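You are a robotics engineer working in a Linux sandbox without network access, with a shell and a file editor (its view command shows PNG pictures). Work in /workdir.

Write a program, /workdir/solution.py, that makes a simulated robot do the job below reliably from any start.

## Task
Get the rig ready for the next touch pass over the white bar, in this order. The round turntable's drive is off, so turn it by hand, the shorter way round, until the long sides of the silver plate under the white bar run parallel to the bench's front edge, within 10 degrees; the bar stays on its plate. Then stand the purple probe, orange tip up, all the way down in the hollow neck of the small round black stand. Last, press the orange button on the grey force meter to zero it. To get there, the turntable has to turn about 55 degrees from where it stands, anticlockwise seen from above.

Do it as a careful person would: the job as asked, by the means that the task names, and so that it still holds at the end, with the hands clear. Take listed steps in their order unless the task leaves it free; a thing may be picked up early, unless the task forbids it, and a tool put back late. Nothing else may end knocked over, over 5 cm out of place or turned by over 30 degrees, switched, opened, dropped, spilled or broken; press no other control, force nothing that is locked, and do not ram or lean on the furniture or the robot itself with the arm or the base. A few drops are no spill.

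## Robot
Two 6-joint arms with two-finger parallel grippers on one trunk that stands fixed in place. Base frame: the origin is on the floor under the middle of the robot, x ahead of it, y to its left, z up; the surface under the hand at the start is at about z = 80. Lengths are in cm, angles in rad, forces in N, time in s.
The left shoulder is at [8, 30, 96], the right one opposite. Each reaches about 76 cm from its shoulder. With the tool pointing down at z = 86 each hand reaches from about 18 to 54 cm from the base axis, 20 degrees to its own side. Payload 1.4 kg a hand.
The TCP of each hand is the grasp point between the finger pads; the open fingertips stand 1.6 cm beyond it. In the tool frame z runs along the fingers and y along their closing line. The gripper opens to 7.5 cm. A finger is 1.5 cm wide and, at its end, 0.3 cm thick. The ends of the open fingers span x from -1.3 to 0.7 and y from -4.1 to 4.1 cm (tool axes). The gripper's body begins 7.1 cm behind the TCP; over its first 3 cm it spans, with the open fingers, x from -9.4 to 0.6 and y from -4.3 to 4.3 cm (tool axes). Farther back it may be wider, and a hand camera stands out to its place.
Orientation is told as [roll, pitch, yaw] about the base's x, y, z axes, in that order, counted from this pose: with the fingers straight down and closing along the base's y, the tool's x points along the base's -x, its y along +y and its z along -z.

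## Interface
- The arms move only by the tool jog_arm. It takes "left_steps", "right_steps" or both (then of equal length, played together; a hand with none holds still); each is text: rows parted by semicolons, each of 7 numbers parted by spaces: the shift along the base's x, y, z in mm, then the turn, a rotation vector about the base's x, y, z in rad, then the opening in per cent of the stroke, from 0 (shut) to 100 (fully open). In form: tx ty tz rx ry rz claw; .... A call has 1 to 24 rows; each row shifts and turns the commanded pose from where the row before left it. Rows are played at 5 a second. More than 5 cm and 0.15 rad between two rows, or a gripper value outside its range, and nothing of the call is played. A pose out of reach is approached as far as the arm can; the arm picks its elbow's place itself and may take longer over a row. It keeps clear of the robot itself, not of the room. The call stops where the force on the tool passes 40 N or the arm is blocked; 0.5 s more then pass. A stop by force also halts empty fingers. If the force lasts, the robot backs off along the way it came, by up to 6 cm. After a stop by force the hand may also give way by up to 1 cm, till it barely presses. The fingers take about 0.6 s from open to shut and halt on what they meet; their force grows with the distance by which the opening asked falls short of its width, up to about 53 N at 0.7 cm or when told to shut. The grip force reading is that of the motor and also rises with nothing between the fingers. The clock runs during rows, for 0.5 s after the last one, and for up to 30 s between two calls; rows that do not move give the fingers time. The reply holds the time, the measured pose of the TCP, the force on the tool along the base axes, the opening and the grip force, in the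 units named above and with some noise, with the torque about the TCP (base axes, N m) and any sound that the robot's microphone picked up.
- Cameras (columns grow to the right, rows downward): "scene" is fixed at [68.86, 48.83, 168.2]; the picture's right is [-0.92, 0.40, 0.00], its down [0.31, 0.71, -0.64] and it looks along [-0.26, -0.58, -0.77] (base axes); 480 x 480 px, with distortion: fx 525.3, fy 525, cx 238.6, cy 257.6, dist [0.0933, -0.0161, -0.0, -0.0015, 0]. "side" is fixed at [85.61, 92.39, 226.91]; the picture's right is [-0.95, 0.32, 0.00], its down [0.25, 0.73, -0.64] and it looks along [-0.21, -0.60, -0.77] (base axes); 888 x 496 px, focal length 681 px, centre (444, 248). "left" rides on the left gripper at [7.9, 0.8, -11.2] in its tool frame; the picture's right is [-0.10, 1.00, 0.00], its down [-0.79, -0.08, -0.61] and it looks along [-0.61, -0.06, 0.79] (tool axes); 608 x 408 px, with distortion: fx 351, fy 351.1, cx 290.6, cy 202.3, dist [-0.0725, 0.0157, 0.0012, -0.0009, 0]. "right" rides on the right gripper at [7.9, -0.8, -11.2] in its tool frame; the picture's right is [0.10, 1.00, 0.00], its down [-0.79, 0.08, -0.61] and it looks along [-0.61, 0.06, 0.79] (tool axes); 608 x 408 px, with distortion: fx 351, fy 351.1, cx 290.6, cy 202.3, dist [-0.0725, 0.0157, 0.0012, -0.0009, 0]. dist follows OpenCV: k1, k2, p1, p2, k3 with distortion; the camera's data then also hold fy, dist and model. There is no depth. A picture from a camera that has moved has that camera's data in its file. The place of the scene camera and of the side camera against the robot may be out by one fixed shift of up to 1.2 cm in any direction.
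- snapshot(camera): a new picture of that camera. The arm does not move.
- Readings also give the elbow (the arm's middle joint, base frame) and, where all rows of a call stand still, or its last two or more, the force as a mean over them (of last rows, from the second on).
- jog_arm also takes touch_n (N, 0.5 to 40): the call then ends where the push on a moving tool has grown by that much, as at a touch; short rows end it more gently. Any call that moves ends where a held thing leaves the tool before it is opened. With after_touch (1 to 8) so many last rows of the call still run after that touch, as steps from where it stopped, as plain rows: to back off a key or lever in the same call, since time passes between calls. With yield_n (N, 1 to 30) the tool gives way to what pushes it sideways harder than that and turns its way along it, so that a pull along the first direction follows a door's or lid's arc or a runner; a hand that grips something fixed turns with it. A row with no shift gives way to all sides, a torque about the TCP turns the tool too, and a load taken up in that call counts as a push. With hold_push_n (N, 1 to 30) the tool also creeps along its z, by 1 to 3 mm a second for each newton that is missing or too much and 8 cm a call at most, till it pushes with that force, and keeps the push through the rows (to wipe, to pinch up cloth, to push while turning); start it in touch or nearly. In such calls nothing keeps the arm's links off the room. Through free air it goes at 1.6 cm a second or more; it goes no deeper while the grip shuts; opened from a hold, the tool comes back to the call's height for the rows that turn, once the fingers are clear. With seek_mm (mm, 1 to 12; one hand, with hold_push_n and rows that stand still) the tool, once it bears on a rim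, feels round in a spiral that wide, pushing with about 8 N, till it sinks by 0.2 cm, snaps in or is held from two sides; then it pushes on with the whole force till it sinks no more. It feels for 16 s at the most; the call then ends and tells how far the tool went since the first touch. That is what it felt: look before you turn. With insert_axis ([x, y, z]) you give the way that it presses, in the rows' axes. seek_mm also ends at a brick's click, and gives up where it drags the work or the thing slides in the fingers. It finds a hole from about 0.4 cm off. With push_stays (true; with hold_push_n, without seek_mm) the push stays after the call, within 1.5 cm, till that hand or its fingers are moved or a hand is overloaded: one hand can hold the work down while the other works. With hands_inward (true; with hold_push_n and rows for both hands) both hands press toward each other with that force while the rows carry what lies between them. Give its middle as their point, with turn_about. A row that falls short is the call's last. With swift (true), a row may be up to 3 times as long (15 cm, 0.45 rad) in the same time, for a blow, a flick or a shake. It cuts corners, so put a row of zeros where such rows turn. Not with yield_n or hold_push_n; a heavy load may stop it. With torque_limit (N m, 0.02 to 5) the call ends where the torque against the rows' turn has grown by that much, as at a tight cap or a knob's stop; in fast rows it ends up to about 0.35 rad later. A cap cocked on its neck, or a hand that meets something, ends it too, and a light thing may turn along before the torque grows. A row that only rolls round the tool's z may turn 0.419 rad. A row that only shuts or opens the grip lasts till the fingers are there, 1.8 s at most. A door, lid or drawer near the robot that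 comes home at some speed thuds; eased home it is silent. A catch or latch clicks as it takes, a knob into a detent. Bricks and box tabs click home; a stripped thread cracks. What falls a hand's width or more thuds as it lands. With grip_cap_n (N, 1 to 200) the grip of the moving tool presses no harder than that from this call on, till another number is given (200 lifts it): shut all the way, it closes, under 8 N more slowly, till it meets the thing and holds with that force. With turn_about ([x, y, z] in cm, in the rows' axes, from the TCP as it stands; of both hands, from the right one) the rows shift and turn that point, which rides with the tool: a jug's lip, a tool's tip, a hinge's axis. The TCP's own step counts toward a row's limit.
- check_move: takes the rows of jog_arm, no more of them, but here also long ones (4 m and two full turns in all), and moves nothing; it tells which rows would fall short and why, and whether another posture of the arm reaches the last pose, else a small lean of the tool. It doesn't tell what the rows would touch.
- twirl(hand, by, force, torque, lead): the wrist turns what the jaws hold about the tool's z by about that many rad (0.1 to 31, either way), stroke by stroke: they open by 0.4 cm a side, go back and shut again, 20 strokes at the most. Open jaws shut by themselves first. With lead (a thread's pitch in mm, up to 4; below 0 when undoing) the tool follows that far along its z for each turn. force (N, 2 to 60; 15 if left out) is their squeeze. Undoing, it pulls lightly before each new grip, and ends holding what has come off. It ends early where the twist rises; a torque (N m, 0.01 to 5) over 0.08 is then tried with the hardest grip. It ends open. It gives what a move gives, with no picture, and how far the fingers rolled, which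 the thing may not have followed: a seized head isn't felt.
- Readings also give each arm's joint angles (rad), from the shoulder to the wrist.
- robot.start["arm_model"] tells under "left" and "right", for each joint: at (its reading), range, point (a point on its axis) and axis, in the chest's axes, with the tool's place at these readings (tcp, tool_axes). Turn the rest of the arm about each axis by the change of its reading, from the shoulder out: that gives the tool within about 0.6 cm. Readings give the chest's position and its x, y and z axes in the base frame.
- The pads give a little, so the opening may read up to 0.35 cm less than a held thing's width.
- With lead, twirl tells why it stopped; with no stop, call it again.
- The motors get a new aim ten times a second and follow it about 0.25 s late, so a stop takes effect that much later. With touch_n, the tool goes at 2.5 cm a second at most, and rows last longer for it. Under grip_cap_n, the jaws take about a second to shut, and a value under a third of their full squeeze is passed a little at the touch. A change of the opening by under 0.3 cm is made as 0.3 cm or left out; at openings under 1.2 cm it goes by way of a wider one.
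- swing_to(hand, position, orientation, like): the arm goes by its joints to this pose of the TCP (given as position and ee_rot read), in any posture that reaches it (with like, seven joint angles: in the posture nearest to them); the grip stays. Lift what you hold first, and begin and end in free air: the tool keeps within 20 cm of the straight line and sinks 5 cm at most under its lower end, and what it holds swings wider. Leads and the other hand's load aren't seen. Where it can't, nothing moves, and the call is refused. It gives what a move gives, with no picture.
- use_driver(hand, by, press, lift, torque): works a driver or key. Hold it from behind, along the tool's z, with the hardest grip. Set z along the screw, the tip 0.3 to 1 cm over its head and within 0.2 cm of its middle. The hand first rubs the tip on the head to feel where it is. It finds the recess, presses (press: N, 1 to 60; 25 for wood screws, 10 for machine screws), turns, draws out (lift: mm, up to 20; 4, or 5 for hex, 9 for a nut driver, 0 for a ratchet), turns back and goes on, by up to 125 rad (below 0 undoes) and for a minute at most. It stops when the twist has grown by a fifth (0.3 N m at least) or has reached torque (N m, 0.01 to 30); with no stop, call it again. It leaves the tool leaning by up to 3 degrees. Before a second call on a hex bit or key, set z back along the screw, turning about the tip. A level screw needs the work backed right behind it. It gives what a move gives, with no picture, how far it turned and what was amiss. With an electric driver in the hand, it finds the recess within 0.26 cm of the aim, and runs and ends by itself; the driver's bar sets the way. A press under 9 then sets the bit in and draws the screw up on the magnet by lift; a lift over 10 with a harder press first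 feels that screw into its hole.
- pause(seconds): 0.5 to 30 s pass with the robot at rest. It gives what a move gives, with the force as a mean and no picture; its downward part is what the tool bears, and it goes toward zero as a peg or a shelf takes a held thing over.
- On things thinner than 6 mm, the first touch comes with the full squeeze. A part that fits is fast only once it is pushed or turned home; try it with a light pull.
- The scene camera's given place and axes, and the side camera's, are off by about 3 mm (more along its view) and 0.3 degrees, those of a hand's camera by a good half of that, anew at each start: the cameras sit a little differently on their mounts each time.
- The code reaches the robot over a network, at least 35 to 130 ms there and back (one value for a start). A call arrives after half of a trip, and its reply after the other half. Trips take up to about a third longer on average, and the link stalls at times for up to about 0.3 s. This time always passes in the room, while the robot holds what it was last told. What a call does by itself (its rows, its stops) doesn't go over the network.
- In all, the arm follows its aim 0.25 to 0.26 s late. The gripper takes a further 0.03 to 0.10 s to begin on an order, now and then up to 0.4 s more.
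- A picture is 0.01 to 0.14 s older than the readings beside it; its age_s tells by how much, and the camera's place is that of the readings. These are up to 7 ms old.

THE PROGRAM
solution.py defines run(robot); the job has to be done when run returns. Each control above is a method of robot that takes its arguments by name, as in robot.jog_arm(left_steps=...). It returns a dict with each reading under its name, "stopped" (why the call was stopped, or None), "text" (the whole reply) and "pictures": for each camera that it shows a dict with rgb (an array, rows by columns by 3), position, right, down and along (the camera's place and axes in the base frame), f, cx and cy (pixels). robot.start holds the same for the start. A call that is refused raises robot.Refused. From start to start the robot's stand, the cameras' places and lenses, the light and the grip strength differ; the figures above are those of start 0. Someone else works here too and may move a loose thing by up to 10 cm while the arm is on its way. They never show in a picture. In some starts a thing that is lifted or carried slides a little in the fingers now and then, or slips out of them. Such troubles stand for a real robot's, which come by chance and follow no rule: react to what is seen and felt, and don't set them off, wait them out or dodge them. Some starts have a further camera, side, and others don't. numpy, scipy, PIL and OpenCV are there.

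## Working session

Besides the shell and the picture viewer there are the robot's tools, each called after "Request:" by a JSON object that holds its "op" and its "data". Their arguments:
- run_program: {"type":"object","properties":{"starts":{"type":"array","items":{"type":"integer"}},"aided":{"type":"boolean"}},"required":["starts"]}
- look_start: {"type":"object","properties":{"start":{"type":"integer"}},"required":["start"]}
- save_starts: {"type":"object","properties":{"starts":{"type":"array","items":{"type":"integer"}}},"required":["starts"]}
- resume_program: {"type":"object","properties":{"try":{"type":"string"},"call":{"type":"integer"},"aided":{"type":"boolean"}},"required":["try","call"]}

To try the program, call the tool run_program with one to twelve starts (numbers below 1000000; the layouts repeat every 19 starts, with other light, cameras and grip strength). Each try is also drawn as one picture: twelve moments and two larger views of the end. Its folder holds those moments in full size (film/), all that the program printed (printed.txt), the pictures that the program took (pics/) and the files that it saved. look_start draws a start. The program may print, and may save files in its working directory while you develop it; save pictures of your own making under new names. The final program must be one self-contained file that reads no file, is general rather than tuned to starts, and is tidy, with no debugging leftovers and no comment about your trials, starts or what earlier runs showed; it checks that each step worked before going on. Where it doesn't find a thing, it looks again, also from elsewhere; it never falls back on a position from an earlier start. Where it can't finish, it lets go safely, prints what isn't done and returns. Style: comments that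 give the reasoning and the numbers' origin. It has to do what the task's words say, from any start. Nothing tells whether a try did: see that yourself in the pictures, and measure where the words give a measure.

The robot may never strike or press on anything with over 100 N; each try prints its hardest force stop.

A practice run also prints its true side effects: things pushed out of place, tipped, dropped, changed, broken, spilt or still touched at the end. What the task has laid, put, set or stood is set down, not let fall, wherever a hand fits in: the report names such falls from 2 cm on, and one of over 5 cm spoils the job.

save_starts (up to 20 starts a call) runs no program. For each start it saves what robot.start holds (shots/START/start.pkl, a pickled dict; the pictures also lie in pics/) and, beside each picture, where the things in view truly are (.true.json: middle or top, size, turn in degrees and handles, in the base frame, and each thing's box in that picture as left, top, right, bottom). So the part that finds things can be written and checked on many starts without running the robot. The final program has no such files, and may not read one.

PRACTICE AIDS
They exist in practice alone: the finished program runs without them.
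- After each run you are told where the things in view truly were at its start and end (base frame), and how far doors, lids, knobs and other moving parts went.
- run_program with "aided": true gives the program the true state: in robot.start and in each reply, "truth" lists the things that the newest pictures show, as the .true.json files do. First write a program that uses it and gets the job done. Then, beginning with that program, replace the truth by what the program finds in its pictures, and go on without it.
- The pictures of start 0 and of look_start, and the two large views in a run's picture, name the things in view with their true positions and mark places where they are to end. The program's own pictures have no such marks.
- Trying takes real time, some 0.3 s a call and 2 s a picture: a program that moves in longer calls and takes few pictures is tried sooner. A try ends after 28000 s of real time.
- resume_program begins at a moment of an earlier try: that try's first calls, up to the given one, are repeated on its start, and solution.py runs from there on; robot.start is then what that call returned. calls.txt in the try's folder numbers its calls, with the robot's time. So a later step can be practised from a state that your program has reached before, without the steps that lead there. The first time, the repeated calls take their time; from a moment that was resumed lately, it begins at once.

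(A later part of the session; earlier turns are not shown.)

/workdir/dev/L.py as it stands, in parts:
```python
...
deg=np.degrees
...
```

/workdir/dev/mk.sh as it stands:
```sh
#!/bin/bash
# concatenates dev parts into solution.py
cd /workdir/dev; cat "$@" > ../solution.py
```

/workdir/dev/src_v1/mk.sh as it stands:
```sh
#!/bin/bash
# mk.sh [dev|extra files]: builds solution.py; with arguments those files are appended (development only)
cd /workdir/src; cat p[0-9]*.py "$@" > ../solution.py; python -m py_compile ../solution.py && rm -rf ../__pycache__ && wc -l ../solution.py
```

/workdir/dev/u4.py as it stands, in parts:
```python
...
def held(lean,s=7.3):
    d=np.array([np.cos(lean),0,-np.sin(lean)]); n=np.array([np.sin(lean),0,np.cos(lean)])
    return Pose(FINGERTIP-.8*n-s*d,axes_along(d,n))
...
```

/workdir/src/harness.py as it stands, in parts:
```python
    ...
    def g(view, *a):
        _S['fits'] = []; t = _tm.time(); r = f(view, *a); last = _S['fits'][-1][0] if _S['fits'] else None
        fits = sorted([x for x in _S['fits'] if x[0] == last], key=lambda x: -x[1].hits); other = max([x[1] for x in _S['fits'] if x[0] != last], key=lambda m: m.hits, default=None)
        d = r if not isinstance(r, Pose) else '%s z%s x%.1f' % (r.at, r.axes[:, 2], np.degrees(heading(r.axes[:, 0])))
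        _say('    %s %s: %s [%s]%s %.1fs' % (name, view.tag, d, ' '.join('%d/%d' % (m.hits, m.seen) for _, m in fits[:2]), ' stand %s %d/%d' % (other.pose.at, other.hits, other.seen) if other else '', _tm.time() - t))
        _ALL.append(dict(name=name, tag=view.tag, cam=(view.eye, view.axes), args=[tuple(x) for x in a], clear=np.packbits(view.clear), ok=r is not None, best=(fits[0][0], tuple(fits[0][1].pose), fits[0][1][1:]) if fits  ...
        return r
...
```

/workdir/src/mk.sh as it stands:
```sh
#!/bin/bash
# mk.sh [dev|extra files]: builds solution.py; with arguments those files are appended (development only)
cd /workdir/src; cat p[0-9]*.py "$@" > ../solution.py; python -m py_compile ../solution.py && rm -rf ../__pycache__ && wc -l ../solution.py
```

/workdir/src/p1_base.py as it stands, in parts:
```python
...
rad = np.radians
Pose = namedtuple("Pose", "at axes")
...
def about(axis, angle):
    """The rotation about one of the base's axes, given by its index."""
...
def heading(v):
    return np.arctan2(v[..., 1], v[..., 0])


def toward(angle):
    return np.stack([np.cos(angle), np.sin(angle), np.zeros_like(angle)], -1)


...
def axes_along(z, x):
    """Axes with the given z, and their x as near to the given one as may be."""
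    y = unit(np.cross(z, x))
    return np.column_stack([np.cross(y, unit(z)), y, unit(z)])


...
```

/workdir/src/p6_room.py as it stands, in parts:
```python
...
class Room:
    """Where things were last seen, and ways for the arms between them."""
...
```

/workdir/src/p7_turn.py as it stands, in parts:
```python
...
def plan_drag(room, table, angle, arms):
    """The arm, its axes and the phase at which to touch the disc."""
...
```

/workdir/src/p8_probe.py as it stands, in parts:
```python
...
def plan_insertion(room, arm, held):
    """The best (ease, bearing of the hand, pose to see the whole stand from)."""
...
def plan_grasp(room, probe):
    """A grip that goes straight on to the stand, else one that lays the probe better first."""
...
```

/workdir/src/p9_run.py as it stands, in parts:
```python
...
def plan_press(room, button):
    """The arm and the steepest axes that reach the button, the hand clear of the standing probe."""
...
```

```bash
cd /workdir; cat src/p5_arm.py src/p6_room.py
```

```text
# ---------------------------------------------------------------- the arms
# Link sizes and joint ranges are those of robot.start["arm_model"].

UPPER_ARM, FOREARM, WRIST_LINK = 26.4, np.array([-6, 0, 24.5]), 7.4
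WRIST_TO_TCP = np.array([4.4, 0, 16.625])
ELBOW_CRANK = np.arctan2(-FOREARM[0], FOREARM[2])
# The elbow is kept 0.15 rad short of straight, where the arm goes slack.
JOINT_LOW = np.array([-2.58, -1.535, ELBOW_CRANK + 0.15, -1.535, -1.535, -2.059])
JOINT_HIGH = np.array([2.58, 2.059, 3.054, 1.535, 1.535, 2.059])
DOWN = np.diag([-1.0, 1.0, -1.0])  # tool axes with the fingers straight down
FINGERTIP = np.array([0.65, 0, 1.6])  # the corner that is lowest when the hand leans
CAMERA = np.array([7.9, 0, -11.2])
STROKE = 7.5


class Slipped(Failed):
    """The probe has left the fingers."""


def tool_axes(bearing, lean):
    """Fingers leaning from straight down toward a bearing, the camera behind them."""
    return about(2, bearing) @ about(1, -lean) @ DOWN


def placed(axes, point, at):
    """The hand pose that puts a point of the tool frame at a place."""
    return Pose(at - axes @ point, axes)


def inverse(base, pose):
    """The joint angles for a hand pose; one beyond reach gives a straight elbow."""
    wrist = pose.at - pose.axes @ WRIST_TO_TCP - base
    swing = heading(wrist)
    axes = about(2, -swing) @ pose.axes
    yaw = np.arcsin(np.clip(axes[1, 2], -1, 1))
    pitch = np.arctan2(axes[0, 2], axes[2, 2]) % (2 * np.pi)
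    roll = heading((about(1, pitch) @ about(0, -yaw)).T @ axes[:, 0])
    out = length(flat(wrist)) - 2 - WRIST_LINK * np.sin(pitch)
    up = wrist[2] - WRIST_LINK * np.cos(pitch)
    fore = length(FOREARM)
    bend = np.arccos(np.clip((out ** 2 + up ** 2 - UPPER_ARM ** 2 - fore ** 2) / (2 * UPPER_ARM * fore), -1, 1))
    shoulder = np.arctan2(out, up) - np.arctan2(fore * np.sin(bend), UPPER_ARM + fore * np.cos(bend))
    elbow = bend + ELBOW_CRANK
    return np.array([swing, shoulder, elbow, pitch - shoulder - elbow, yaw, roll])


def forward(base, joints):
    """The hand's pose, and the places of the shoulder, the elbow and the wrist's two hinges."""
    axes = about(2, joints[0])
    points = [base + axes @ (2 * X)]
    for angle, part in zip(joints[1:4], (UPPER_ARM * Z, FOREARM, WRIST_LINK * Z)):
        axes = axes @ about(1, angle)
        points.append(points[-1] + axes @ part)
    axes = axes @ about(0, -joints[4]) @ about(2, joints[5])
    return Pose(points[-1] + axes @ WRIST_TO_TCP, axes), np.array(points)


class Arm:
    """One arm, with its poses corrected for what the wrist's three joints read wrong.

    Moves are sent as steps from the measured pose, so the sag is carried along.
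    """

    def __init__(self, link, name):
        self.link, self.name = link, name
        self.side = 1 if name == "left" else -1
        self.told_base = self.base = np.array([6, 30 * self.side, 96.0])
        self.home = inverse(self.base, link.hands[name])
        self.offsets = np.zeros(6)  # true joint angles less the readings
        self.excess = np.zeros(3)  # what was sent in vain against something that the hand touches
        self.claw = 100
        self.held = None  # the probe's pose in the tool frame

    @property
    def pose(self):
        return self.pose_at(inverse(self.told_base, self.link.hands[self.name]) + self.offsets)

    @property
    def width(self):
        return self.link.widths[self.name]

    def joints(self, pose):
        return inverse(self.base, pose)

    def pose_at(self, joints):
        return forward(self.base, joints)[0]

    def learn(self, thing, level):
        """Correct the wrist so that the `level` axes of a thing just seen come out horizontal.

        Returns the thing's pose as it then appears.
        """
        before = self.pose
        joints = self.joints(before)
        hinges = [turn_between(before.axes, self.pose_at(joints + 0.01 * e).axes) / 0.01 for e in np.eye(6)[3:]]
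        directions = thing.axes.T[level]
        slope = np.cross(directions, Z) @ np.transpose(hinges)
        # The 0.05 weighs a degree of error in the picture against 4.5 degrees in the joints.
        self.offsets[3:] -= slope.T @ np.linalg.solve(slope @ slope.T + 0.05 * np.eye(len(level)), directions[:, 2])
        # In the start pose the fingertips lie within millimetres of their reading, however they lean.
        told, turned = (forward(self.told_base, self.home + offsets)[0] for offsets in (0, self.offsets))
        self.base = self.told_base + told.at - turned.at
        return compose(self.pose, relative(before, thing))

    def ease(self, *poses):
        """The least distance in rad of any joint from its limit, over these poses."""
        joints = np.array([self.joints(pose) for pose in poses]) - self.offsets
        return np.minimum(joints - JOINT_LOW, JOINT_HIGH - joints).min()

    def spheres(self, joints, opening=None):
        """Balls (x, y, z, radius) that enclose the arm; the two fingertips come first."""
        pose, (_, elbow, pitch, yaw) = forward(self.base, joints)
        half = (self.width if opening is None else opening) / 2
        fingers = ((-0.2, half + 0.2, 0.9, 1.0), (-2.0, half + 0.3, -3.5, 2.6),
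                   (-2.0, half / 2 + 1.5, -8.5, 3.4), (-7.0, half / 2 + 1.5, -8.5, 3.4))
        balls = [(x, side * y, z, radius) for x, y, z, radius in fingers for side in (1, -1)]
        balls += [(-4.4, 0, -13, 4), (3.5, 0, -12, 1.8), (*CAMERA, 2.4)]  # motor, camera arm, camera
        if self.held is not None:
            balls += [(*(self.held.at + s * self.held.axes[:, 2]), PROBE_RADIUS) for s in np.linspace(0.8, 13.2, 6)]
        balls = np.array(balls)
        balls[:, :3] = pose.at + balls[:, :3] @ pose.axes.T
        links = np.vstack([np.linspace(elbow, pitch, 5), yaw])
        return np.vstack([balls, np.column_stack([links, np.full(len(links), 4.2)])])

    def play(self, steps):
        """Send rows of shift and turn. Tells whether all of them were played."""
        rows = [" ".join(f"{v:.4f}" for v in (*10 * step[:3], *step[3:], self.claw)) for step in steps]
        stopped = self.link.jog(self.name, rows)
        if self.held is not None and ("left the tool" in (stopped or "") or self.width < 0.7):
            self.held = None
            raise Slipped("the probe slipped out of the fingers")
        if stopped:
            self.excess = np.zeros(3)  # after a stop the command starts anew from the measured pose
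        return not stopped

    def glide(self, way, speed=3.5):
        """Follow way(0) to way(1) at up to `speed` cm a row. The arm is springy, so ease in and out."""
        for count in range(1, 25):
            k = np.arange(count + 1) / count
            told = [forward(self.told_base, self.joints(way(s)) - self.offsets)[0] for s in k * k * (3 - 2 * k)]
            steps = np.array([(*(b.at - a.at), *turn_between(a.axes, b.axes)) for a, b in zip(told, told[1:])])
            jerks = np.diff(steps[:, :3], axis=0, prepend=0, append=0)
            if length(steps[:, :3]).max() < speed and length(steps[:, 3:]).max() < 0.14 and length(jerks).max() < 1:
                return self.play(steps)
        return self.glide(lambda s: way(s / 2), speed) and self.glide(lambda s: way((1 + s) / 2), speed)

    def line(self, goal):
        start = self.pose
        spin = turn_between(start.axes, goal.axes)
        return self.glide(lambda s: Pose(start.at + s * (goal.at - start.at), turn(s * spin) @ start.axes), 2.0)

    def shift(self, by):
        return self.line(shifted(self.pose, by))

    def settle(self, goal, tolerance, tries):
        """Go to a pose and send what friction left undone, till the reading agrees."""
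        for _ in range(tries):
            now = self.pose
            aligned = length(turn_between(now.axes, goal.axes)) < 0.02
            if aligned and length(goal.at - now.at) < tolerance:
                break
            if not self.line(Pose(goal.at, now.axes if aligned else goal.axes)):
                raise Failed(f"the {self.name} arm was stopped on its way")

    def lower(self, goal, push, beyond, step, exact=np.inf):
        """Sink to the pose where a touch is due, and up to `beyond` past it. Tells whether it touched.

        The force readings are mostly friction, so a touch is told from the hand
        falling behind its orders; it ends `push` cm behind. Every step also sends
        the sideways error, since a pressed arm creeps outward, and the hand barely
        sinks while that error is over `exact`.
        """
        for _ in range(60):
            before = self.pose.at
            gap = before[2] - goal.at[2]
            # Friction alone can swallow 1.1 cm where the joints turn back.
            if -self.excess[2] > (push if gap < 0.8 else max(push, 1.4)):
                return True
            aside = flat(goal.at - before)
            sink = step if length(aside) < exact else step / 4
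            if gap < -beyond or not self.shift(aside - sink * Z):
                break
            moved = self.pose.at - before
            self.excess = self.excess + aside - sink * Z - moved if -moved[2] < 0.6 * sink else np.zeros(3)
        return False

    def relax(self, share=1.0):
        """Take back that share of the push."""
        back, self.excess = -share * self.excess, (1 - share) * self.excess
        if length(back) > 0.05:
            self.shift(back)

    def rise(self, height):
        """Go straight up; friction swallows part of it, so by the reading."""
        top = self.pose.at[2] + height
        self.relax()
        for _ in range(3):
            missing = top - self.pose.at[2]
            if missing > 0.2 * height:
                self.shift(missing * Z)

    def grip(self, opening):
        """Open to so many cm; 0 shuts with full force."""
        self.claw = 100 * opening / STROKE
        self.play(np.zeros((4, 6)))


# ---------------------------------------------------------------- looking and getting about

HANDS = ("left", "right")


class Link:
    """The robot and its newest readings."""

    def __init__(self, robot):
        self.robot = robot
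        self.clicks = 0
        self.note(robot.start)
        self.pictures = dict(robot.start["pictures"])  # good until an arm moves
        self.fixed = [name for name in ("scene", "side") if name in self.pictures]
        self.mounts = {name: relative(self.hands[name], camera_pose(self.picture(name))) for name in HANDS}

    def note(self, reading):
        self.hands = {name: Pose(np.array(reading[name + "_position"], float),
                                 Rotation.from_euler("xyz", reading[name + "_ee_rot"]).as_matrix() @ DOWN)
                      for name in HANDS}
        self.widths = {name: reading[name + "_width"] for name in HANDS}
        self.clicks += "click" in str(reading.get("heard", ""))

    def jog(self, hand, rows):
        reading = self.robot.jog_arm(**{hand + "_steps": ";".join(rows)})
        self.note(reading)
        self.pictures = {}
        return reading["stopped"]

    def picture(self, camera):
        if camera not in self.pictures:
            self.pictures[camera] = self.robot.snapshot(camera=camera)["pictures"][camera]
        return self.pictures[camera]

    def hand_picture(self, name):
        """The arm may have crept since its last reading; the camera's place tells where to."""
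        self.hands[name] = hand_for(self.mounts[name], camera_pose(self.picture(name)))
        return self.picture(name)


class Room:
    """Where things were last seen, and ways for the arms between them."""

    def __init__(self, robot):
        self.link = Link(robot)
        self.arms = [Arm(self.link, name) for name in HANDS]
        self.parked = set()
        self.table = self.stand = None
        self.probe_stands = False

    def other(self, arm):
        return self.arms[1 - self.arms.index(arm)]

    def hand_view(self, arm):
        """The hand's picture, less what its fingers and the probe in them hide."""
        picture = self.link.hand_picture(arm.name)
        hand = arm.pose
        view = View(picture, compose(hand, self.link.mounts[arm.name]), on_hand=True)
        hulls = [grid([-9.4, 1.2], [-5.5, 5.5], [-6.7, -9.5]).reshape(-1, 3)]
        half = arm.width / 2 + 0.1  # the pads give, so the opening reads small
        # A finger's corners, as (x, z, thickness), from the tip to the root.
        corners = ((0.75, 1.7, 0.3), (-1.3, 1.7, 0.3), (0.75, -4.5, 2.2), (0.75, -7.1, 2.4), (-9.4, -7.1, 2.4))
        for side in (1, -1):
            hulls.append(np.array([(x, side * (half + y), z) for x, z, thick in corners for y in (0, thick)]))
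        if arm.held is not None:
            arm.held = find_held_probe(view, hand, arm.held) or arm.held
            ring = (PROBE_RADIUS + 0.05) * toward(rad(np.arange(0, 360, 20)))
            hulls.append(arm.held.at + np.vstack([ring, ring + PROBE_LENGTH * Z]) @ arm.held.axes.T)
        for points in hulls:
            view.hide(hand.at + points @ hand.axes.T)
        return view

    def hand_look(self, arm, finder, level=UPRIGHT):
        """Find a thing with the hand's camera and correct the wrist by its tilt.

        A fit leans toward its guess, so a large correction is followed by a second fit.
        """
        for _ in range(3):
            found = finder(self.hand_view(arm))
            if found is None:
                return None
            tilt = length(found.axes[2, level])
            found = arm.learn(found, level)
            if tilt < rad(2):
                break
        return found

    def fixed_look(self, finder):
        for camera in self.link.fixed:
            picture = self.link.picture(camera)
            found = finder(View(picture, camera_pose(picture), on_hand=False))
            if found is not None:
                return found
        return None

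    def locate(self, name, finder, spots, distance, level=UPRIGHT):
        """Ask the fixed cameras, again with the arms drawn back, then look with a free hand."""
        found = self.fixed_look(finder)
        free = [arm for arm in self.arms if arm.held is None]
        if found is None and not self.parked.issuperset(free):
            for arm in free:
                self.park(arm)
            found = self.fixed_look(finder)
        for spot in spots:
            for arm in sorted(free, key=lambda arm: length(spot - arm.base)):
                if found is None and self.face(arm, spot, distance):
                    found = self.hand_look(arm, finder, level)
                    break
        if found is None:
            raise Failed(f"the {name} was not found")
        return found

    def face(self, arm, spot, distance):
        """Go to the steepest pose that has the spot in the free part of the hand's picture, if any."""
        sight = unit(np.array([-0.38, 0, 0.93]))  # in the tool frame, just past the fingertips
        for lean in rad(np.arange(10, 61, 5)):
            pose = placed(tool_axes(heading(spot - arm.base), lean), CAMERA + distance * sight, spot)
            # Until the wrist is corrected, the hand may be 3 cm from where it reads.
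            if arm.ease(pose) > 0.1 and self.clearance(arm, arm.joints(pose)) > 3:
                self.travel(arm, pose)
                return True
        return False

    def clearance(self, arm, joints, floor=BENCH + STAND_TOP, opening=None, skip=0, alone=False):
        """The arm's least distance from things, leaving out its first `skip` balls.

        On the way about, the floor is as high as the stand, which may have been moved.
        """
        balls = arm.spheres(joints, opening)[skip:]
        at, radii = balls[:, :3], balls[:, 3]
        gaps = [at[:, 2] - floor]

        def obstacle(sideways, top):
            gaps.append(np.hypot(np.maximum(sideways, 0), np.maximum(at[:, 2] - top, 0)))

        def post(middle, radius, top):
            obstacle(length(flat(at - middle)) - radius, top)

        if self.table is None:
            obstacle(58 - at[:, 0], DISC_TOP + RIDGE_TOP)  # the back of the bench is still unknown
        else:
            post(self.table.at, DISC_RADIUS, DISC_TOP)
            post(self.table.at - PLATE_SHIFT * self.table.axes[:, 1], np.hypot(*PLATE_HALF), DISC_TOP + RIDGE_TOP)
            # The meter and the controller flank the turntable; their knobs stand 8.5 cm high.
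            offset = at - self.table.at
            obstacle(np.hypot(np.maximum(-21 - offset[:, 0], 0), np.maximum(20 - abs(offset[:, 1]), 0)), BENCH + 8.5)
        if self.stand is not None:
            post(self.stand.at, STAND_RADIUS, BENCH + BRIM_TOP)
            post(self.stand.at, NECK_RADIUS, BENCH + (WELL_FLOOR + PROBE_LENGTH if self.probe_stands else STAND_TOP))
        if not alone:
            other = self.other(arm)
            others = other.spheres(other.joints(other.pose))
            gaps.append(np.min(length(at[:, None] - others[:, :3]) - others[:, 3], 1))
        return np.min(np.array(gaps) - radii)

    def travel(self, arm, goal):
        """Go to a pose, the other arm out of the way."""
        if self.other(arm).held is None:
            self.park(self.other(arm))
        self.parked.discard(arm)
        self.swing(arm, goal)

    def park(self, arm):
        """Up and out beside the shoulder, clear of the bench and of the other arm."""
        if arm not in self.parked:
            self.swing(arm, Pose(np.array([34, 43 * arm.side, 98.0]), tool_axes(rad(25) * arm.side, rad(15))))
            self.parked.add(arm)

    def swing(self, arm, goal):
        """Go by the joints, raising the shoulder at both ends as far as the room needs."""
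        arm.relax()
        first, last = arm.joints(arm.pose), arm.joints(goal)
        needed = min(2.5, self.clearance(arm, first) - 0.3, self.clearance(arm, last) - 0.3)
        for lift in (0, 0.1, 0.2, 0.35, 0.5, 0.7):
            raised = lift * np.eye(6)[1]
            stops = [first, first - raised, last - raised, last] if lift else [first, last]
            legs = list(zip(stops, stops[1:]))
            # 0.04 rad are under 3 cm at the fingertips.
            checks = np.vstack([np.linspace(a, b, int(np.abs(b - a).max() / 0.04) + 2) for a, b in legs])
            if all(self.clearance(arm, joints) >= needed for joints in checks):
                if not all(arm.glide(lambda s: arm.pose_at(a + s * (b - a))) for a, b in legs):
                    raise Failed(f"the {arm.name} arm was stopped on its way")
                return
        raise Failed(f"there is no clear way for the {arm.name} arm")
```

```bash
cd /workdir; cat src/p7_turn.py src/p8_probe.py
```

```text
# ---------------------------------------------------------------- step 1: the turntable
# Posts and wires stand right under the disc, so the rim is not pinched. Shut fingers
# drag the bare half of the disc instead, and never come near the plate or the bar.

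TOLD_TURN = rad(55)
DRAG_RADIUS = 7.6  # 2.8 cm inside the rim
BARE_HALF = rad(55)  # so far round from the bare half's middle, the plate's corners are 3 cm away


def plate_heading(table):
    return heading(table.axes[:, 0])


def turn_left(room, goal):
    """What the disc still has to turn, the shorter way round."""
    return wrap(goal - plate_heading(room.table), np.pi)


def locate_table(room):
    spots = [np.array([75, y, DISC_TOP + 2]) for y in (0, 20, -20)]  # across the back of the bench
    return room.locate("turntable", find_table, spots, 36)


def turn_table(room):
    room.table = locate_table(room)
    room.stand = room.fixed_look(find_stand)  # if in view, to keep the arm off it
    # The task's "about 55 degrees" checks the measured edge, and stands in where it is hidden.
    goal = plate_heading(room.table) + TOLD_TURN
    edge = room.fixed_look(find_front_edge)
    if edge is not None and abs(wrap(edge - goal, np.pi)) < rad(10):
        goal = edge
    for stroke in range(6):
        if abs(turn_left(room, goal)) < rad(3 + stroke):  # well inside the 10 degrees allowed
            return
        drag_disc(room, goal)
        room.table = room.fixed_look(lambda view: find_turned_table(view, room.table)) or locate_table(room)
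    if abs(turn_left(room, goal)) > rad(9):
        raise Failed(f"the plate is still {np.degrees(abs(turn_left(room, goal))):.0f} degrees off")


def on_disc(table, axes, phase, height=0):
    """The hand's pose with its fingertip over the drag circle, at that heading from the middle."""
    return placed(axes, FINGERTIP, table.at + DRAG_RADIUS * toward(phase) + height * Z)


def plan_drag(room, table, angle, arms):
    """The arm, its axes and the phase at which to touch the disc."""
    options = []
    starts = heading(table.axes[:, 1]) + span(BARE_HALF - rad(14), rad(5))
    # The disc trails the fingertip by a sixth of the way and some 10 degrees of play.
    way = 1.2 * angle + np.copysign(rad(10), angle)
    for arm, start, lean in itertools.product(arms, starts, rad(np.arange(45, 81, 5))):
        phases = start + np.linspace(0, way, 3)
        axes = tool_axes(heading(table.at + DRAG_RADIUS * toward(phases[1]) - arm.base), lean)
        eases = [arm.ease(*(on_disc(table, axes, phase, height) for height in (-1, 4))) for phase in phases]
        # A stroke across the arm's line is the surest: pressing then can't turn the disc.
        skew = abs(wrap(phases[1] - heading(arm.base - table.at)))
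        if min(eases[:2]) > 0.08:  # a stroke that reaches half way is still of use
            options.append((min(*eases, 0.3) - 0.15 * skew - 0.1 * lean, arm, axes, start))
    for _, arm, axes, start in sorted(options, key=lambda option: -option[0]):
        if room.clearance(arm, arm.joints(on_disc(table, axes, start, 2)), BENCH, 0, skip=2, alone=True) > 0.5:
            return arm, axes, start
    raise Failed("the turntable is out of reach")


def drag_disc(room, goal):
    """One touch of the disc: drag it as far toward the goal as that touch allows."""
    table = room.table
    arm, _, _ = plan_drag(room, table, turn_left(room, goal), room.arms)
    for distance in (32, 38):
        if room.face(arm, table.at + 2 * Z, distance):
            seen = room.hand_look(arm, lambda view: find_table_near(view, table))
            if seen is not None:
                table = Pose(seen.at, table.axes)
                break
    _, axes, start = plan_drag(room, table, turn_left(room, goal), [arm])
    room.travel(arm, on_disc(table, axes, start, 7))
    arm.grip(0)
    arm.settle(on_disc(table, axes, start, 3), 0.6, 2)
    # So far out the arm gives 1.2 N a cm; the disc needs 2 N, and at 4 cm the arm counts as blocked.
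    touching = arm.lower(on_disc(table, axes, start), 2.2, 3.0, 0.6)
    level = arm.pose.at[2]
    for _ in range(8 if touching else 0):
        angle = np.clip(turn_left(room, goal), -rad(30), rad(30))
        tip = arm.pose.at + arm.pose.axes @ FINGERTIP - table.at
        if (abs(angle) < rad(2) or arm.ease(on_disc(table, axes, heading(tip) + angle)) < 0.05
                or abs(wrap(heading(tip) - heading(room.table.axes[:, 1]))) > BARE_HALF
                or abs(length(flat(tip)) - DRAG_RADIUS) > 1.8 or arm.pose.at[2] < level - 1.2):
            break
        played = arm.glide(lambda s: on_disc(table, axes, heading(tip) + s * angle), 0.6)
        seen = room.fixed_look(lambda view: find_turned_table(view, room.table))
        if seen is None or not played:
            break
        room.table = seen
    arm.rise(3)
    arm.shift(4 * Z - 3 * unit(flat(axes[:, 2])))


# ---------------------------------------------------------------- step 2: the probe
# The probe is taken from its tip's side with the fingers leaning some 35 degrees.
# Held upright, the hand then leans down to it and the camera looks along it from
# above, so one picture holds both the butt and the stand's mouth.

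OPENING = 4.0  # 1.2 cm of room on either side of the probe
# Drawn back by these (tool axes), the hand sees all of what it is about to touch.
HOVER, CLOSE = np.array([2.5, 0, -10.5]), np.array([0.8, 0, -3.4])
EASY = 0.04  # rad that a plan leaves to every joint's limit
Grasp = namedtuple("Grasp", "arm held lay")  # lay: where to put it down for a better grip, or None


def bench_spots(room):
    """Places on the free strip of the bench in front of the instruments, the middle ones first."""
    return [flat(room.table.at) + np.array([-34, y, BENCH]) for y in (11, -11, 0, 22, -22, 36, -36)]


def lays(room):
    """Poses in which the probe could be laid down, well away from the stand."""
    spots = [spot for spot in bench_spots(room)[:5] if length(flat(spot - room.stand.at)) > 14]
    return [Pose(spot + PROBE_RADIUS * Z - PROBE_LENGTH / 2 * along, axes_along(along, -Z))
            for spot in spots for along in toward(rad(np.arange(0, 360, 30)))]


def held_pose(lean, sense=1, grip=GRIP_POINT):
    """The probe in the tool frame when it and the fingertips both rest on the bench."""
    along = sense * np.array([np.cos(lean), 0, -np.sin(lean)])
    down = np.array([np.sin(lean), 0, np.cos(lean)])
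    return Pose(FINGERTIP - PROBE_RADIUS * down - grip * along, axes_along(along, down))


def grip_pose(held, probe):
    """The hand's pose that takes a lying probe so; like that of a held one, its x points down."""
    return hand_for(held, Pose(probe.at, axes_along(probe.axes[:, 2], -Z)))


def over_mouth(stand, held, bearing, height):
    """The hand's pose with the probe on the stand's axis and its butt so far over the mouth."""
    return hand_for(held, Pose(stand.at + (STAND_TOP + height) * Z, axes_along(Z, toward(bearing))))


def backed(pose, by):
    return shifted(pose, pose.axes @ by)


def pick_ease(room, arm, held, probe):
    """How comfortably the arm reaches a lying probe with that grip; below 0 it can't."""
    pose = grip_pose(held, probe)
    ease = arm.ease(pose, backed(pose, HOVER), shifted(pose, 8 * Z))
    if ease > 0 and room.clearance(arm, arm.joints(pose), -np.inf, OPENING, alone=True) < 0:
        return -0.01
    return ease


def plan_insertion(room, arm, held):
    """The best (ease, bearing of the hand, pose to see the whole stand from)."""
    options = []
    for bearing, side in itertools.product(rad(np.arange(-180, 180, 10)), (1, -1)):
        low, high = (over_mouth(room.stand, held, bearing, z) for z in (WELL_FLOOR - STAND_TOP, 4))
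        # 4 cm back and 6 cm aside, the stand shows beside the probe and the fingers.
        lookout = shifted(high, -4 * toward(bearing) + 6 * side * toward(bearing + np.pi / 2))
        options.append((arm.ease(low, high, lookout), bearing, lookout, low))
    for ease, bearing, lookout, low in sorted(options, key=lambda option: -option[0]):
        if ease < 0 or room.clearance(arm, arm.joints(shifted(low, 6 * Z)), BENCH, 1.6, alone=True) > 1:
            return ease, bearing, lookout
    return -1, None, None


def plan_grasp(room, probe):
    """A grip that goes straight on to the stand, else one that lays the probe better first."""
    grips = [(arm, held_pose(rad(lean)), 0.004 * abs(lean - 35)) for arm in room.arms for lean in (28, 35, 42)]
    limits = [min(plan_insertion(room, arm, held)[0], 0.35) for arm, held, _ in grips]

    def direct(pose):
        return max(((min(pick_ease(room, arm, held, pose), limit) - cost, Grasp(arm, held, None))
                    for (arm, held, cost), limit in zip(grips, limits)), key=lambda option: option[0])

    ease, grasp = direct(probe)
    if ease > EASY:
        return grasp
    if max(limits) <= EASY:
        raise Failed("the stand is out of reach")
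    targets = [(lay, direct(lay)[0]) for lay in lays(room)]
    options = []
    for arm, lean, sense, grip in itertools.product(room.arms, (5, 20, 35, 50), (1, -1), (GRIP_POINT, 4.0)):
        held = held_pose(rad(lean), sense, grip)
        ease = pick_ease(room, arm, held, probe)
        for lay, gain in targets if ease > EASY else ():
            both = min(ease, pick_ease(room, arm, held, lay))
            if both > EASY:
                # Easy now and easy afterward, gripped near the middle and carried a short way.
                worth = min(both, 0.25) + gain + 0.05 * grip - 0.003 * length(lay.at - probe.at)
                options.append((worth, Grasp(arm, held, lay)))
    if not options:
        raise Failed("the probe is out of reach")
    return max(options, key=lambda option: option[0])[1]


def pick_up(room):
    """Takes the probe; returns the grasp that holds it."""
    probe = None
    for _ in range(6):
        probe = probe or room.locate("probe", find_lying_probe, bench_spots(room), 28, LYING)
        arm, held, _ = grasp = plan_grasp(room, probe)
        room.travel(arm, backed(grip_pose(held, probe), HOVER))
        arm.grip(OPENING)
        before, probe = probe, room.hand_look(arm, find_lying_probe, LYING)
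        # Someone may have moved it meanwhile; the cameras themselves differ by up to 3 cm.
        if probe is None or length(probe.at - before.at) > 3.5 or probe.axes[:, 2] @ before.axes[:, 2] < 0.96:
            continue
        arm.settle(backed(grip_pose(held, probe), CLOSE), 0.5, 2)
        before, probe = probe, room.hand_look(arm, find_lying_probe, LYING)
        if probe is not None and length(probe.at - before.at) < 2:
            arm.settle(shifted(grip_pose(held, probe), 1.5 * Z), 0.3, 3)
            arm.lower(grip_pose(held, probe), 0.5, 0.4, 0.5)
            arm.relax(0.5)
            arm.grip(0)
            if 1.1 < arm.width < 1.9:  # the probe is 1.5 cm thick
                arm.held = held
                arm.rise(4)
                return grasp
            arm.grip(OPENING)
        arm.rise(8)
        probe = None
    raise Failed("the probe could not be gripped")


def lay_down(room, arm, lay=None):
    """Set the held probe down on the bench, by default where that is easiest, and let go."""
    def comfort(lay):
        pose = hand_for(arm.held, lay)
        return min(arm.ease(pose, shifted(pose, 8 * Z)), 0.3) - 0.1 * lay.axes[0, 2]  # best with its tip to the robot

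    goal = hand_for(arm.held, lay or max(lays(room), key=comfort))
    room.travel(arm, shifted(goal, 7 * Z))
    arm.settle(shifted(goal, 3 * Z), 0.6, 2)
    arm.lower(goal, 0.7, 3, 0.5)
    arm.relax(0.5)
    arm.held = None
    arm.grip(OPENING)
    arm.rise(8)


def approach_stand(room, arm):
    """Bring the probe beside the stand and see it from there. Returns the hand's bearing, or None."""
    room.hand_view(arm)  # for how the probe really sits
    for _ in range(5):
        ease, bearing, lookout = plan_insertion(room, arm, arm.held)
        # With under 4.5 cm standing out of the fingers, it would have to drop into the neck.
        if ease < 0.02 or length(arm.held.at - FINGERTIP) < 4.5:
            return None
        room.travel(arm, lookout)
        seen = room.hand_look(arm, find_stand)
        # Where someone has moved the stand, the plan is made anew.
        still = seen is not None and length(flat(seen.at - room.stand.at)) < 3.5
        room.stand = seen or room.locate("stand", find_stand, bench_spots(room), 28)
        if still:
            return bearing
    raise Failed("the holding hand does not see the stand")


def insert(room, arm, bearing):
    """Lower the probe into the neck and let go. Tells whether it went in."""
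    def over(height):
        return over_mouth(room.stand, arm.held, bearing, height)

    def depth():
        return room.stand.at[2] + STAND_TOP - compose(arm.pose, arm.held).at[2]

    # The neck is only 0.25 cm wider than the probe all round, so look again on the way down.
    for height in (3.0, 1.2):
        arm.settle(over(height), 0.25, 4)
        seen = find_mouth(room.hand_view(arm), room.stand)
        if seen is None:
            arm.rise(4 - height)
            return False
        room.stand = seen
    if not arm.lower(over(0), 1.0, 0.8, 0.3, exact=0.1):
        arm.lower(over(WELL_FLOOR - STAND_TOP), 1.0, 1.5, 0.7)
    # Stuck higher up, it would fall more than 1.5 cm or topple.
    if depth() < STAND_TOP - WELL_FLOOR - 1.5:
        arm.rise(depth() + 4)
        return False
    arm.relax(0.7)
    arm.held, room.probe_stands = None, True
    arm.grip(OPENING + 0.5)
    arm.shift(-5.5 * toward(bearing) + 1.5 * Z)
    arm.rise(3)
    return True


def probe_is_home(room, arm):
    """Whether some camera shows it seated: the hand's, a fixed one, or the hand's from farther back."""
    def seated(view):
        return find_seated_probe(view, room.stand)

    room.probe_stands = True  # it may be, so keep clear of it
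    room.probe_stands = bool(seated(room.hand_view(arm)) or room.fixed_look(seated)
                             or room.face(arm, room.stand.at + 7 * Z, 32) and seated(room.hand_view(arm)))
    return room.probe_stands


def stand_probe(room):
    trouble = "the probe would not go into the stand"
    for _ in range(8):
        room.stand = room.locate("stand", find_stand, bench_spots(room), 28)
        bearing = None
        try:
            arm, _, lay = pick_up(room)
            for _ in range(0 if lay else 4):
                bearing = approach_stand(room, arm)
                if bearing is None or insert(room, arm, bearing):
                    break
            if arm.held is not None:
                lay_down(room, arm, lay)
                continue
        except Slipped as slip:
            trouble = str(slip)
            if bearing is None:
                continue
            # It was lost over the neck, so it may have dropped in: open, and back off as from a standing probe.
            arm.grip(OPENING + 0.5)
            arm.shift(-5.5 * toward(bearing) + 1.5 * Z)
        if probe_is_home(room, arm):
            return
    raise Failed(trouble)
```

```bash
cd /workdir; cat src/p9_run.py src/harness.py; cat dev/L.py dev/u5.py
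```

```text
# ---------------------------------------------------------------- step 3: the meter

def plan_press(room, button):
    """The arm and the steepest axes that reach the button, the hand clear of the standing probe."""
    options = []
    for arm, lean, skew in itertools.product(room.arms, rad(np.arange(35, 66, 5)), span(rad(31), rad(15))):
        axes = tool_axes(heading(button.at - arm.base) + skew, lean)
        pose = placed(axes, FINGERTIP, button.at)
        ease = arm.ease(shifted(pose, -2 * Z), shifted(pose, 7 * Z), backed(pose, HOVER))
        if ease > 0.02 and room.clearance(arm, arm.joints(shifted(pose, 5 * Z)), BENCH, 0, alone=True) > 1.5:
            options.append((min(ease, 0.35) - 0.5 * lean - 0.1 * abs(skew), arm, axes))
    if not options:
        raise Failed("the orange button is out of reach")
    return max(options, key=lambda option: option[0])[1:]


def zero_meter(room):
    spots = [flat(room.table.at) + np.array([-14, y, BUTTON_TOP]) for y in (-30, -42, -20, 30)]  # beside the turntable
    for _ in range(4):
        button = room.locate("orange button", find_button, spots, 26)
        arm, axes = plan_press(room, button)
        room.travel(arm, backed(placed(axes, FINGERTIP, button.at), HOVER))
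        arm.grip(0)
        # Its neighbours are 4.4 cm away: press only what the hand has seen from close by.
        button = room.hand_look(arm, lambda view: find_button_near(view, button))
        if button is None:
            continue
        arm.settle(backed(placed(axes, FINGERTIP, button.at), CLOSE), 0.5, 2)
        button = room.hand_look(arm, lambda view: find_button_near(view, button))
        clicks = room.link.clicks
        if button is not None:
            goal = placed(axes, FINGERTIP, button.at)
            arm.settle(shifted(goal, 1.5 * Z), 0.25, 3)
            arm.lower(goal, 1.8, 2.5, 0.5)  # 1.8 cm behind is about 6 N, twice what the button's spring takes
        arm.rise(7)
        if room.link.clicks > clicks:
            return
    raise Failed("the orange button did not click")


# ---------------------------------------------------------------- the job

def run(robot):
    room = Room(robot)
    steps = [("turn the turntable", turn_table), ("stand the probe", stand_probe), ("zero the meter", zero_meter)]
    for index, (_, step) in enumerate(steps):
        try:
            step(room)
        except (Failed, robot.Refused) as reason:
            # The steps have to come in order, so the later ones stay undone too.
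            print(f"Not done: {', '.join(name for name, _ in steps[index:])} ({reason}).")
            break
    else:
        print("Done: plate parallel to the front edge, probe in its stand, meter zeroed.")
    for arm in room.arms:
        try:
            if arm.held is not None:
                lay_down(room, arm)
            room.park(arm)
        except (Failed, robot.Refused) as reason:
            print(f"The {arm.name} hand could not be drawn back ({reason}).")


# ======== DEV HARNESS ========
import pickle as _pk, time as _tm, traceback as _tb, sys as _sys
np.set_printoptions(precision=2, suppress=True, linewidth=200)
_LOG = open('log.txt', 'w'); _S = dict(n=0, truth=None, fits=[], room=None, t=0)
def _say(*a): print(*a, file=_LOG, flush=True)
def _tr(where):
    t = {x['name']: x for x in (_S['truth'] or [])}; o = ''
    if 'turntable' in t and 'drag' in where: o += ' ang %.1f' % t['turntable']['now']
    if 'drag' not in where and 'zero' not in where:
        if 'touch probe' in t and 'rubber tip' in t:
            c = np.array(t['touch probe']['centre']); d = unit(np.array(t['rubber tip']['centre']) - c); o += ' butt %s tilt %s dir %.0f' % (c - 6.4 * d, t['touch probe']['tilt'], np.degrees(heading(d)))
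        if 'probe stand' in t: o += ' st %s' % t['probe stand']['centre'][:2]
    if 'tare button' in t and t['tare button']['now'] > .01: o += ' BTN %.2f' % t['tare button']['now']
    return o
_note = Link.note
def _note2(self, reading): self.reading = reading; _S['truth'] = reading.get('truth'); _note(self, reading)
Link.note = _note2
_jog = Link.jog
def _jog2(self, hand, rows):
    r = _jog(self, hand, rows); d = self.reading; _S['n'] += 1
    tot = np.sum([[float(v) for v in x.split()] for x in rows], 0)
    st = [f.name for f in _tb.extract_stack()[:-1] if f.name not in ('play', 'glide', 'line', 'shift', '_jog2', '<genexpr>', 'swing')][-2:]
    arm = _S['room'].arms[hand == 'right']
    _say('%3d t%.0f %s %-20s n%-2d d%s -> %s w%.1f%s%s%s' % (_S['n'], d['t'], hand[0], '.'.join(st), len(rows), tot[:3] / 10, arm.pose.at, d[hand + '_width'], _tr('.'.join(st)), ' HEARD ' + str(d['heard']) if 'heard' in d else '', ' STOP ' + r if r else ''))
    return r
Link.jog = _jog2
_picture = Link.picture
def _picture2(self, camera):
    new = camera not in self.pictures; p = _picture(self, camera); _S['n'] += new
    if 'tag' not in p:
        p['tag'] = '%03d_%s' % (_S['n'], camera); _pk.dump(dict(pic=p, cam=camera, read={k: x for k, x in self.reading.items() if k not in ('pictures', 'text')}), open('s%s.pkl' % p['tag'], 'wb'))
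    return p
Link.picture = _picture2
_vinit = View.__init__
def _vinit2(self, picture, camera, on_hand): _vinit(self, picture, camera, on_hand); self.tag = picture.get('tag')
View.__init__ = _vinit2
_rinit = Room.__init__
def _rinit2(self, robot): _S['room'] = self; _rinit(self, robot)
Room.__init__ = _rinit2
_learn = Arm.learn
def _learn2(self, thing, level):
    r = _learn(self, thing, level); _say('    learn %s off %s -> %s' % (self.name[0], np.degrees(self.offsets[3:]).round(1), r.at)); return r
Arm.learn = _learn2
_fit = View.fit
def _fit2(self, shape, guess, slack, reach):
    m = _fit(self, shape, guess, slack, reach); _S['fits'].append((shape.__name__, m)); return m
View.fit = _fit2
_ALL = []
def _wrap(name):
    f = globals()[name]
    def g(view, *a):
        _S['fits'] = []; t = _tm.time(); r = f(view, *a); last = _S['fits'][-1][0] if _S['fits'] else None
        fits = sorted([x for x in _S['fits'] if x[0] == last], key=lambda x: -x[1].hits); other = max([x[1] for x in _S['fits'] if x[0] != last], key=lambda m: m.hits, default=None)
        d = r if not isinstance(r, Pose) else '%s z%s x%.1f' % (r.at, r.axes[:, 2], np.degrees(heading(r.axes[:, 0])))
        _say('    %s %s: %s [%s]%s %.1fs' % (name, view.tag, d, ' '.join('%d/%d' % (m.hits, m.seen) for _, m in fits[:2]), ' stand %s %d/%d' % (other.pose.at, other.hits, other.seen) if other else '', _tm.time() - t))
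        _ALL.append(dict(name=name, tag=view.tag, cam=(view.eye, view.axes), args=[tuple(x) for x in a], clear=np.packbits(view.clear), ok=r is not None, best=(fits[0][0], tuple(fits[0][1].pose), fits[0][1][1:]) if fits else None)); _pk.dump(_ALL, open('fits.pkl', 'wb'))
        return r
    globals()[name] = g
for _n in [n for n in list(globals()) if n.startswith('find_')]: _wrap(_n)
# loads the src parts plus dev helpers
import glob as _g, pickle, json, sys, time
for _f in sorted(_g.glob('/workdir/src/p*.py')): exec(compile(open(_f).read(),_f,'exec'),globals())
from mont import mont
import glob
np.set_printoptions(precision=2,suppress=True,linewidth=170)
deg=np.degrees
def load(f): return pickle.load(open(sorted(glob.glob(f if f[0]=='/' else '/workdir/'+f))[0],'rb'))
def start(i):
    s=load(f'shots/{i}/start.pkl'); T={}
    for n in s['pictures']: T.update({t['name']:t for t in json.load(open(f'/workdir/shots/{i}/pics/000_{n}.true.json'))['things']})
    return s,T
def draw(v,shape,pose,size=300,pad=8,text='',dots=True):
    P,N,l,s=v.edges(shape,pose); uv=v.project(P); off,st=v.nearest_edges(P,N,l,s,2); seen=v.shows(P)
    u=uv[seen] if seen.any() else uv
    lo,hi=u.min(0)-pad,u.max(0)+pad; k=(hi-lo).max()/size; o=(lo+hi)/2-k*size/2
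    im=cv2.warpAffine(np.clip(v.rgb,0,255).astype(np.uint8),np.array([[k,0,o[0]],[0,k,o[1]]]),(size,size),flags=cv2.WARP_INVERSE_MAP|cv2.INTER_CUBIC)
    if dots:
      for p,a,b,c in zip((uv-o)/k,off,st,seen):
        if np.abs(p).max()<5000: cv2.circle(im,tuple(np.round(p).astype(int)),1,(0,0,255) if not c else (0,255,0) if abs(a)<1 and b>4.8 else (255,0,0),-1)
    cv2.putText(im,text,(3,12),0,.42,(0,255,255),1); return im
def fit_dims(items,shape,names,rounds=8,widths=(3,2)):
    "items: [view,pose,slack]; names: (global name, index or None)"
    G=globals()
    def get(): return np.array([G[n] if i is None else G[n][i] for n,i in names],float)
    def put(x):
        for (n,i),a in zip(names,x):
            if i is None: G[n]=a
            else: t=list(G[n]); t[i]=a; G[n]=tuple(t)
    for r in range(rounds):
        x=get(); H=np.eye(len(x))*10; g=np.zeros(len(x))
        for it in items:
            v,guess,slack=it[:3]; pose=it[3] if len(it)>3 else guess
            pose=Pose(pose.at,pose.axes); m=v.fit(shape,pose,slack,.05); pose=m.pose; it[3:]=[pose,m]
            P,N,l,s=v.edges(shape,pose); off,st=v.nearest_edges(P,N,l,s,widths[0]); sl=N/np.sum(N*N,-1,keepdims=True)
            w=np.clip((st-3)/6,0,1)*v.shows(P)/(1+(off/1.2)**2)**2
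            D=[]
            for e in np.eye(len(x))*1e-3: put(x+e); D.append(np.sum((v.edges(shape,pose)[0]-P)*sl,1)/1e-3)
            put(x); D=np.array(D).T; J=np.c_[sl,np.cross(P-pose.at,sl)]
            A=J.T@(w[:,None]*J)+np.diag(np.array(slack,float)**-2); B=J.T@(w[:,None]*D)
            H+=D.T@(w[:,None]*D)-B.T@np.linalg.solve(A,B); g+=D.T@(w*off)-B.T@np.linalg.solve(A,J.T@(w*off))
        put(x+np.linalg.solve(H,g))
    print([(n,i,round(float(a),2)) for (n,i),a in zip(names,get())])
def real(E): return [a[length(E[1])>0] for a in E]
def ms(m): return '%d/%d/%d'%m[1:4]
def runfits(run,name=None):
    d=sorted(glob.glob('/workdir/runs/%s*'%run))[0]
    for f in load(d+'/fits.pkl'):
        if name and not any(f['name']=='find_'+n for n in name.split(',')): continue
        s=load(d+'/s%s.pkl'%f['tag']); v=View(s['pic'],Pose(*f['cam']) if 'cam' in f else camera_pose(s['pic']),s['cam'] in('left','right'))
        v.clear=np.unpackbits(f['clear'])[:v.clear.size].reshape(v.clear.shape); v.read=s['read']; v.tag=d.split('/')[-1]+' '+f['tag']
        f['args']=[Pose(*a) for a in f['args']]
        yield v,f
def mkview(p,hand=False): return View(p,camera_pose(p),hand)
from L import *
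for i in range(19):
    s,T=start(i); print(i,[None if (e:=find_front_edge(View(s['pictures'][n]))) is None else round(float(deg(e)),1) for n in ('scene','side')],end='; ')
class R: start=start(0)[0]
for off in ([0,0],[-5,10],[0,5],[-5,5]):
    room=Room(R); o=np.array([*off,0.]); room.table=Pose(np.array([80,0,91.])+o,about(2,rad(35))); room.stand=Pose(np.array([50,-10,80.])+o,np.eye(3))
    t=time.time(); arm,axes,st=plan_drag(room,rad(55)); print('\n',off,arm.name,deg(st),deg(heading(axes[:,2])),deg(np.arccos(-axes[2,2])),time.time()-t)
    v=room.vantage(arm,room.table.at+2*Z,32); print(v.at,deg(np.arccos(-v.axes[2,2])))
    for psi in (180,0,300):
        t=time.time(); g=plan_grasp(room,Pose(np.array([43,10,80.8])+o-7*toward(rad(psi)),axes_along(toward(rad(psi)),Z))); print(psi,g.arm.name,g.held.axes[:,2],g.lay and (g.lay.at,g.lay.axes[:,2]),plan_insertion(room,g.arm,g.held)[:2],time.time()-t)
    room.probe_stands=True; arm,axes=plan_press(room,Pose(np.array([67.5,-31.3,85.6])+o,np.eye(3))); print(arm.name,deg(heading(axes[:,2])),deg(np.arccos(-axes[2,2])))
```

```bash
cd /workdir/dev; cat > u5.py <<'E'
from L import *
class R:
    start=start(0)[0]
for off in ([0,0],[-5,10],[0,5],[-5,5]):
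    room=Room(R); o=np.array([*off,0.]); room.table=Pose(np.array([80,0,91.])+o,about(2,rad(35))); room.stand=Pose(np.array([50,-10,80.])+o,np.eye(3))
    t=time.time(); arm,axes,st=plan_drag(room,room.table,rad(55),room.arms); print('\n',off,arm.name,deg(st),deg(heading(axes[:,2])),deg(np.arccos(-axes[2,2])),time.time()-t)
    for psi in (180,0,300):
        t=time.time(); g=plan_grasp(room,Pose(np.array([43,10,80.8])+o-7*toward(rad(psi)),axes_along(toward(rad(psi)),Z))); print(psi,g.arm.name,g.held.axes[:,2],g.lay and (g.lay.at,g.lay.axes[:,2]),plan_insertion(room,g.arm,g.held)[:2],time.time()-t)
    room.probe_stands=True; arm,axes=plan_press(room,Pose(np.array([67.5,-31.3,85.6])+o,np.eye(3))); print(arm.name,deg(heading(axes[:,2])),deg(np.arccos(-axes[2,2])))
E
python u5.py; cd ..; src/mk.sh harness.py
```

```text
 [0, 0] left 120.00000000000001 -22.07504195021683 75.0 0.282914400100708
180 right [ 0.82  0.   -0.57] None (np.float64(0.3708881292466826), np.float64(1.5707963267948966)) 0.27670884132385254
0 left [-0.94 -0.    0.34] (array([46. , 18. , 80.8]), array([-0., -1.,  0.])) (np.float64(-0.2526510625670111), np.float64(-1.2217304763960306)) 0.5379371643066406
300 left [-0.94 -0.    0.34] (array([46. , 18. , 80.8]), array([-0., -1.,  0.])) (np.float64(-0.2526510625670111), np.float64(-1.2217304763960306)) 0.44164538383483887
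right -1.2109499596423061 45.0

 [-5, 10] left 125.00000000000001 -16.06565909409279 54.99999999999999 0.1703784465789795
180 left [ 0.82  0.   -0.57] None (np.float64(0.4212435423148231), np.float64(0.5235987755982988)) 0.2548866271972656
0 left [-1.   -0.    0.09] (array([41. , 14. , 80.8]), array([0., 1., 0.])) (np.float64(-0.08147706994807069), np.float64(-1.3962634015954636)) 0.44660210609436035
300 left [-1.   -0.    0.09] (array([41. , 14. , 80.8]), array([0., 1., 0.])) (np.float64(-0.08147706994807069), np.float64(-1.3962634015954636)) 0.4249250888824463
right 8.753782395441931 35.0

 [0, 5] left 125.00000000000001 -18.84655319181561 70.0 0.17182254791259766
180 right [ 0.74  0.   -0.67] None (np.float64(0.2643099584027253), np.float64(-0.6981317007977318)) 0.25521397590637207
0 left [-1.   -0.    0.09] (array([49.5 , 22.06, 80.8 ]), array([-0.5 , -0.87,  0.  ])) (np.float64(0.1538775461415931), np.float64(0.17453292519943295)) 0.45966219902038574
300 left [-1.   -0.    0.09] (array([49.5 , 22.06, 80.8 ]), array([-0.5 , -0.87,  0.  ])) (np.float64(0.1538775461415931), np.float64(0.17453292519943295)) 0.4500582218170166
right 3.442913240356577 45.0

 [-5, 5] left 120.00000000000001 -19.675781685346756 59.99999999999999 0.27552127838134766
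180 left [ 0.82  0.   -0.57] None (np.float64(0.33990095663844566), np.float64(-1.9198621771937625)) 0.26940059661865234
0 left [-1.   -0.    0.09] (array([41. , 23. , 80.8]), array([-0., -1.,  0.])) (np.float64(0.022885836295119644), np.float64(-1.5707963267948966)) 0.48349595069885254
300 right [ 0.74  0.   -0.67] None (np.float64(0.42797167201270314), np.float64(1.7453292519943295)) 0.2528853416442871
right 3.7467630942133505 35.0
1400 ../solution.py
```

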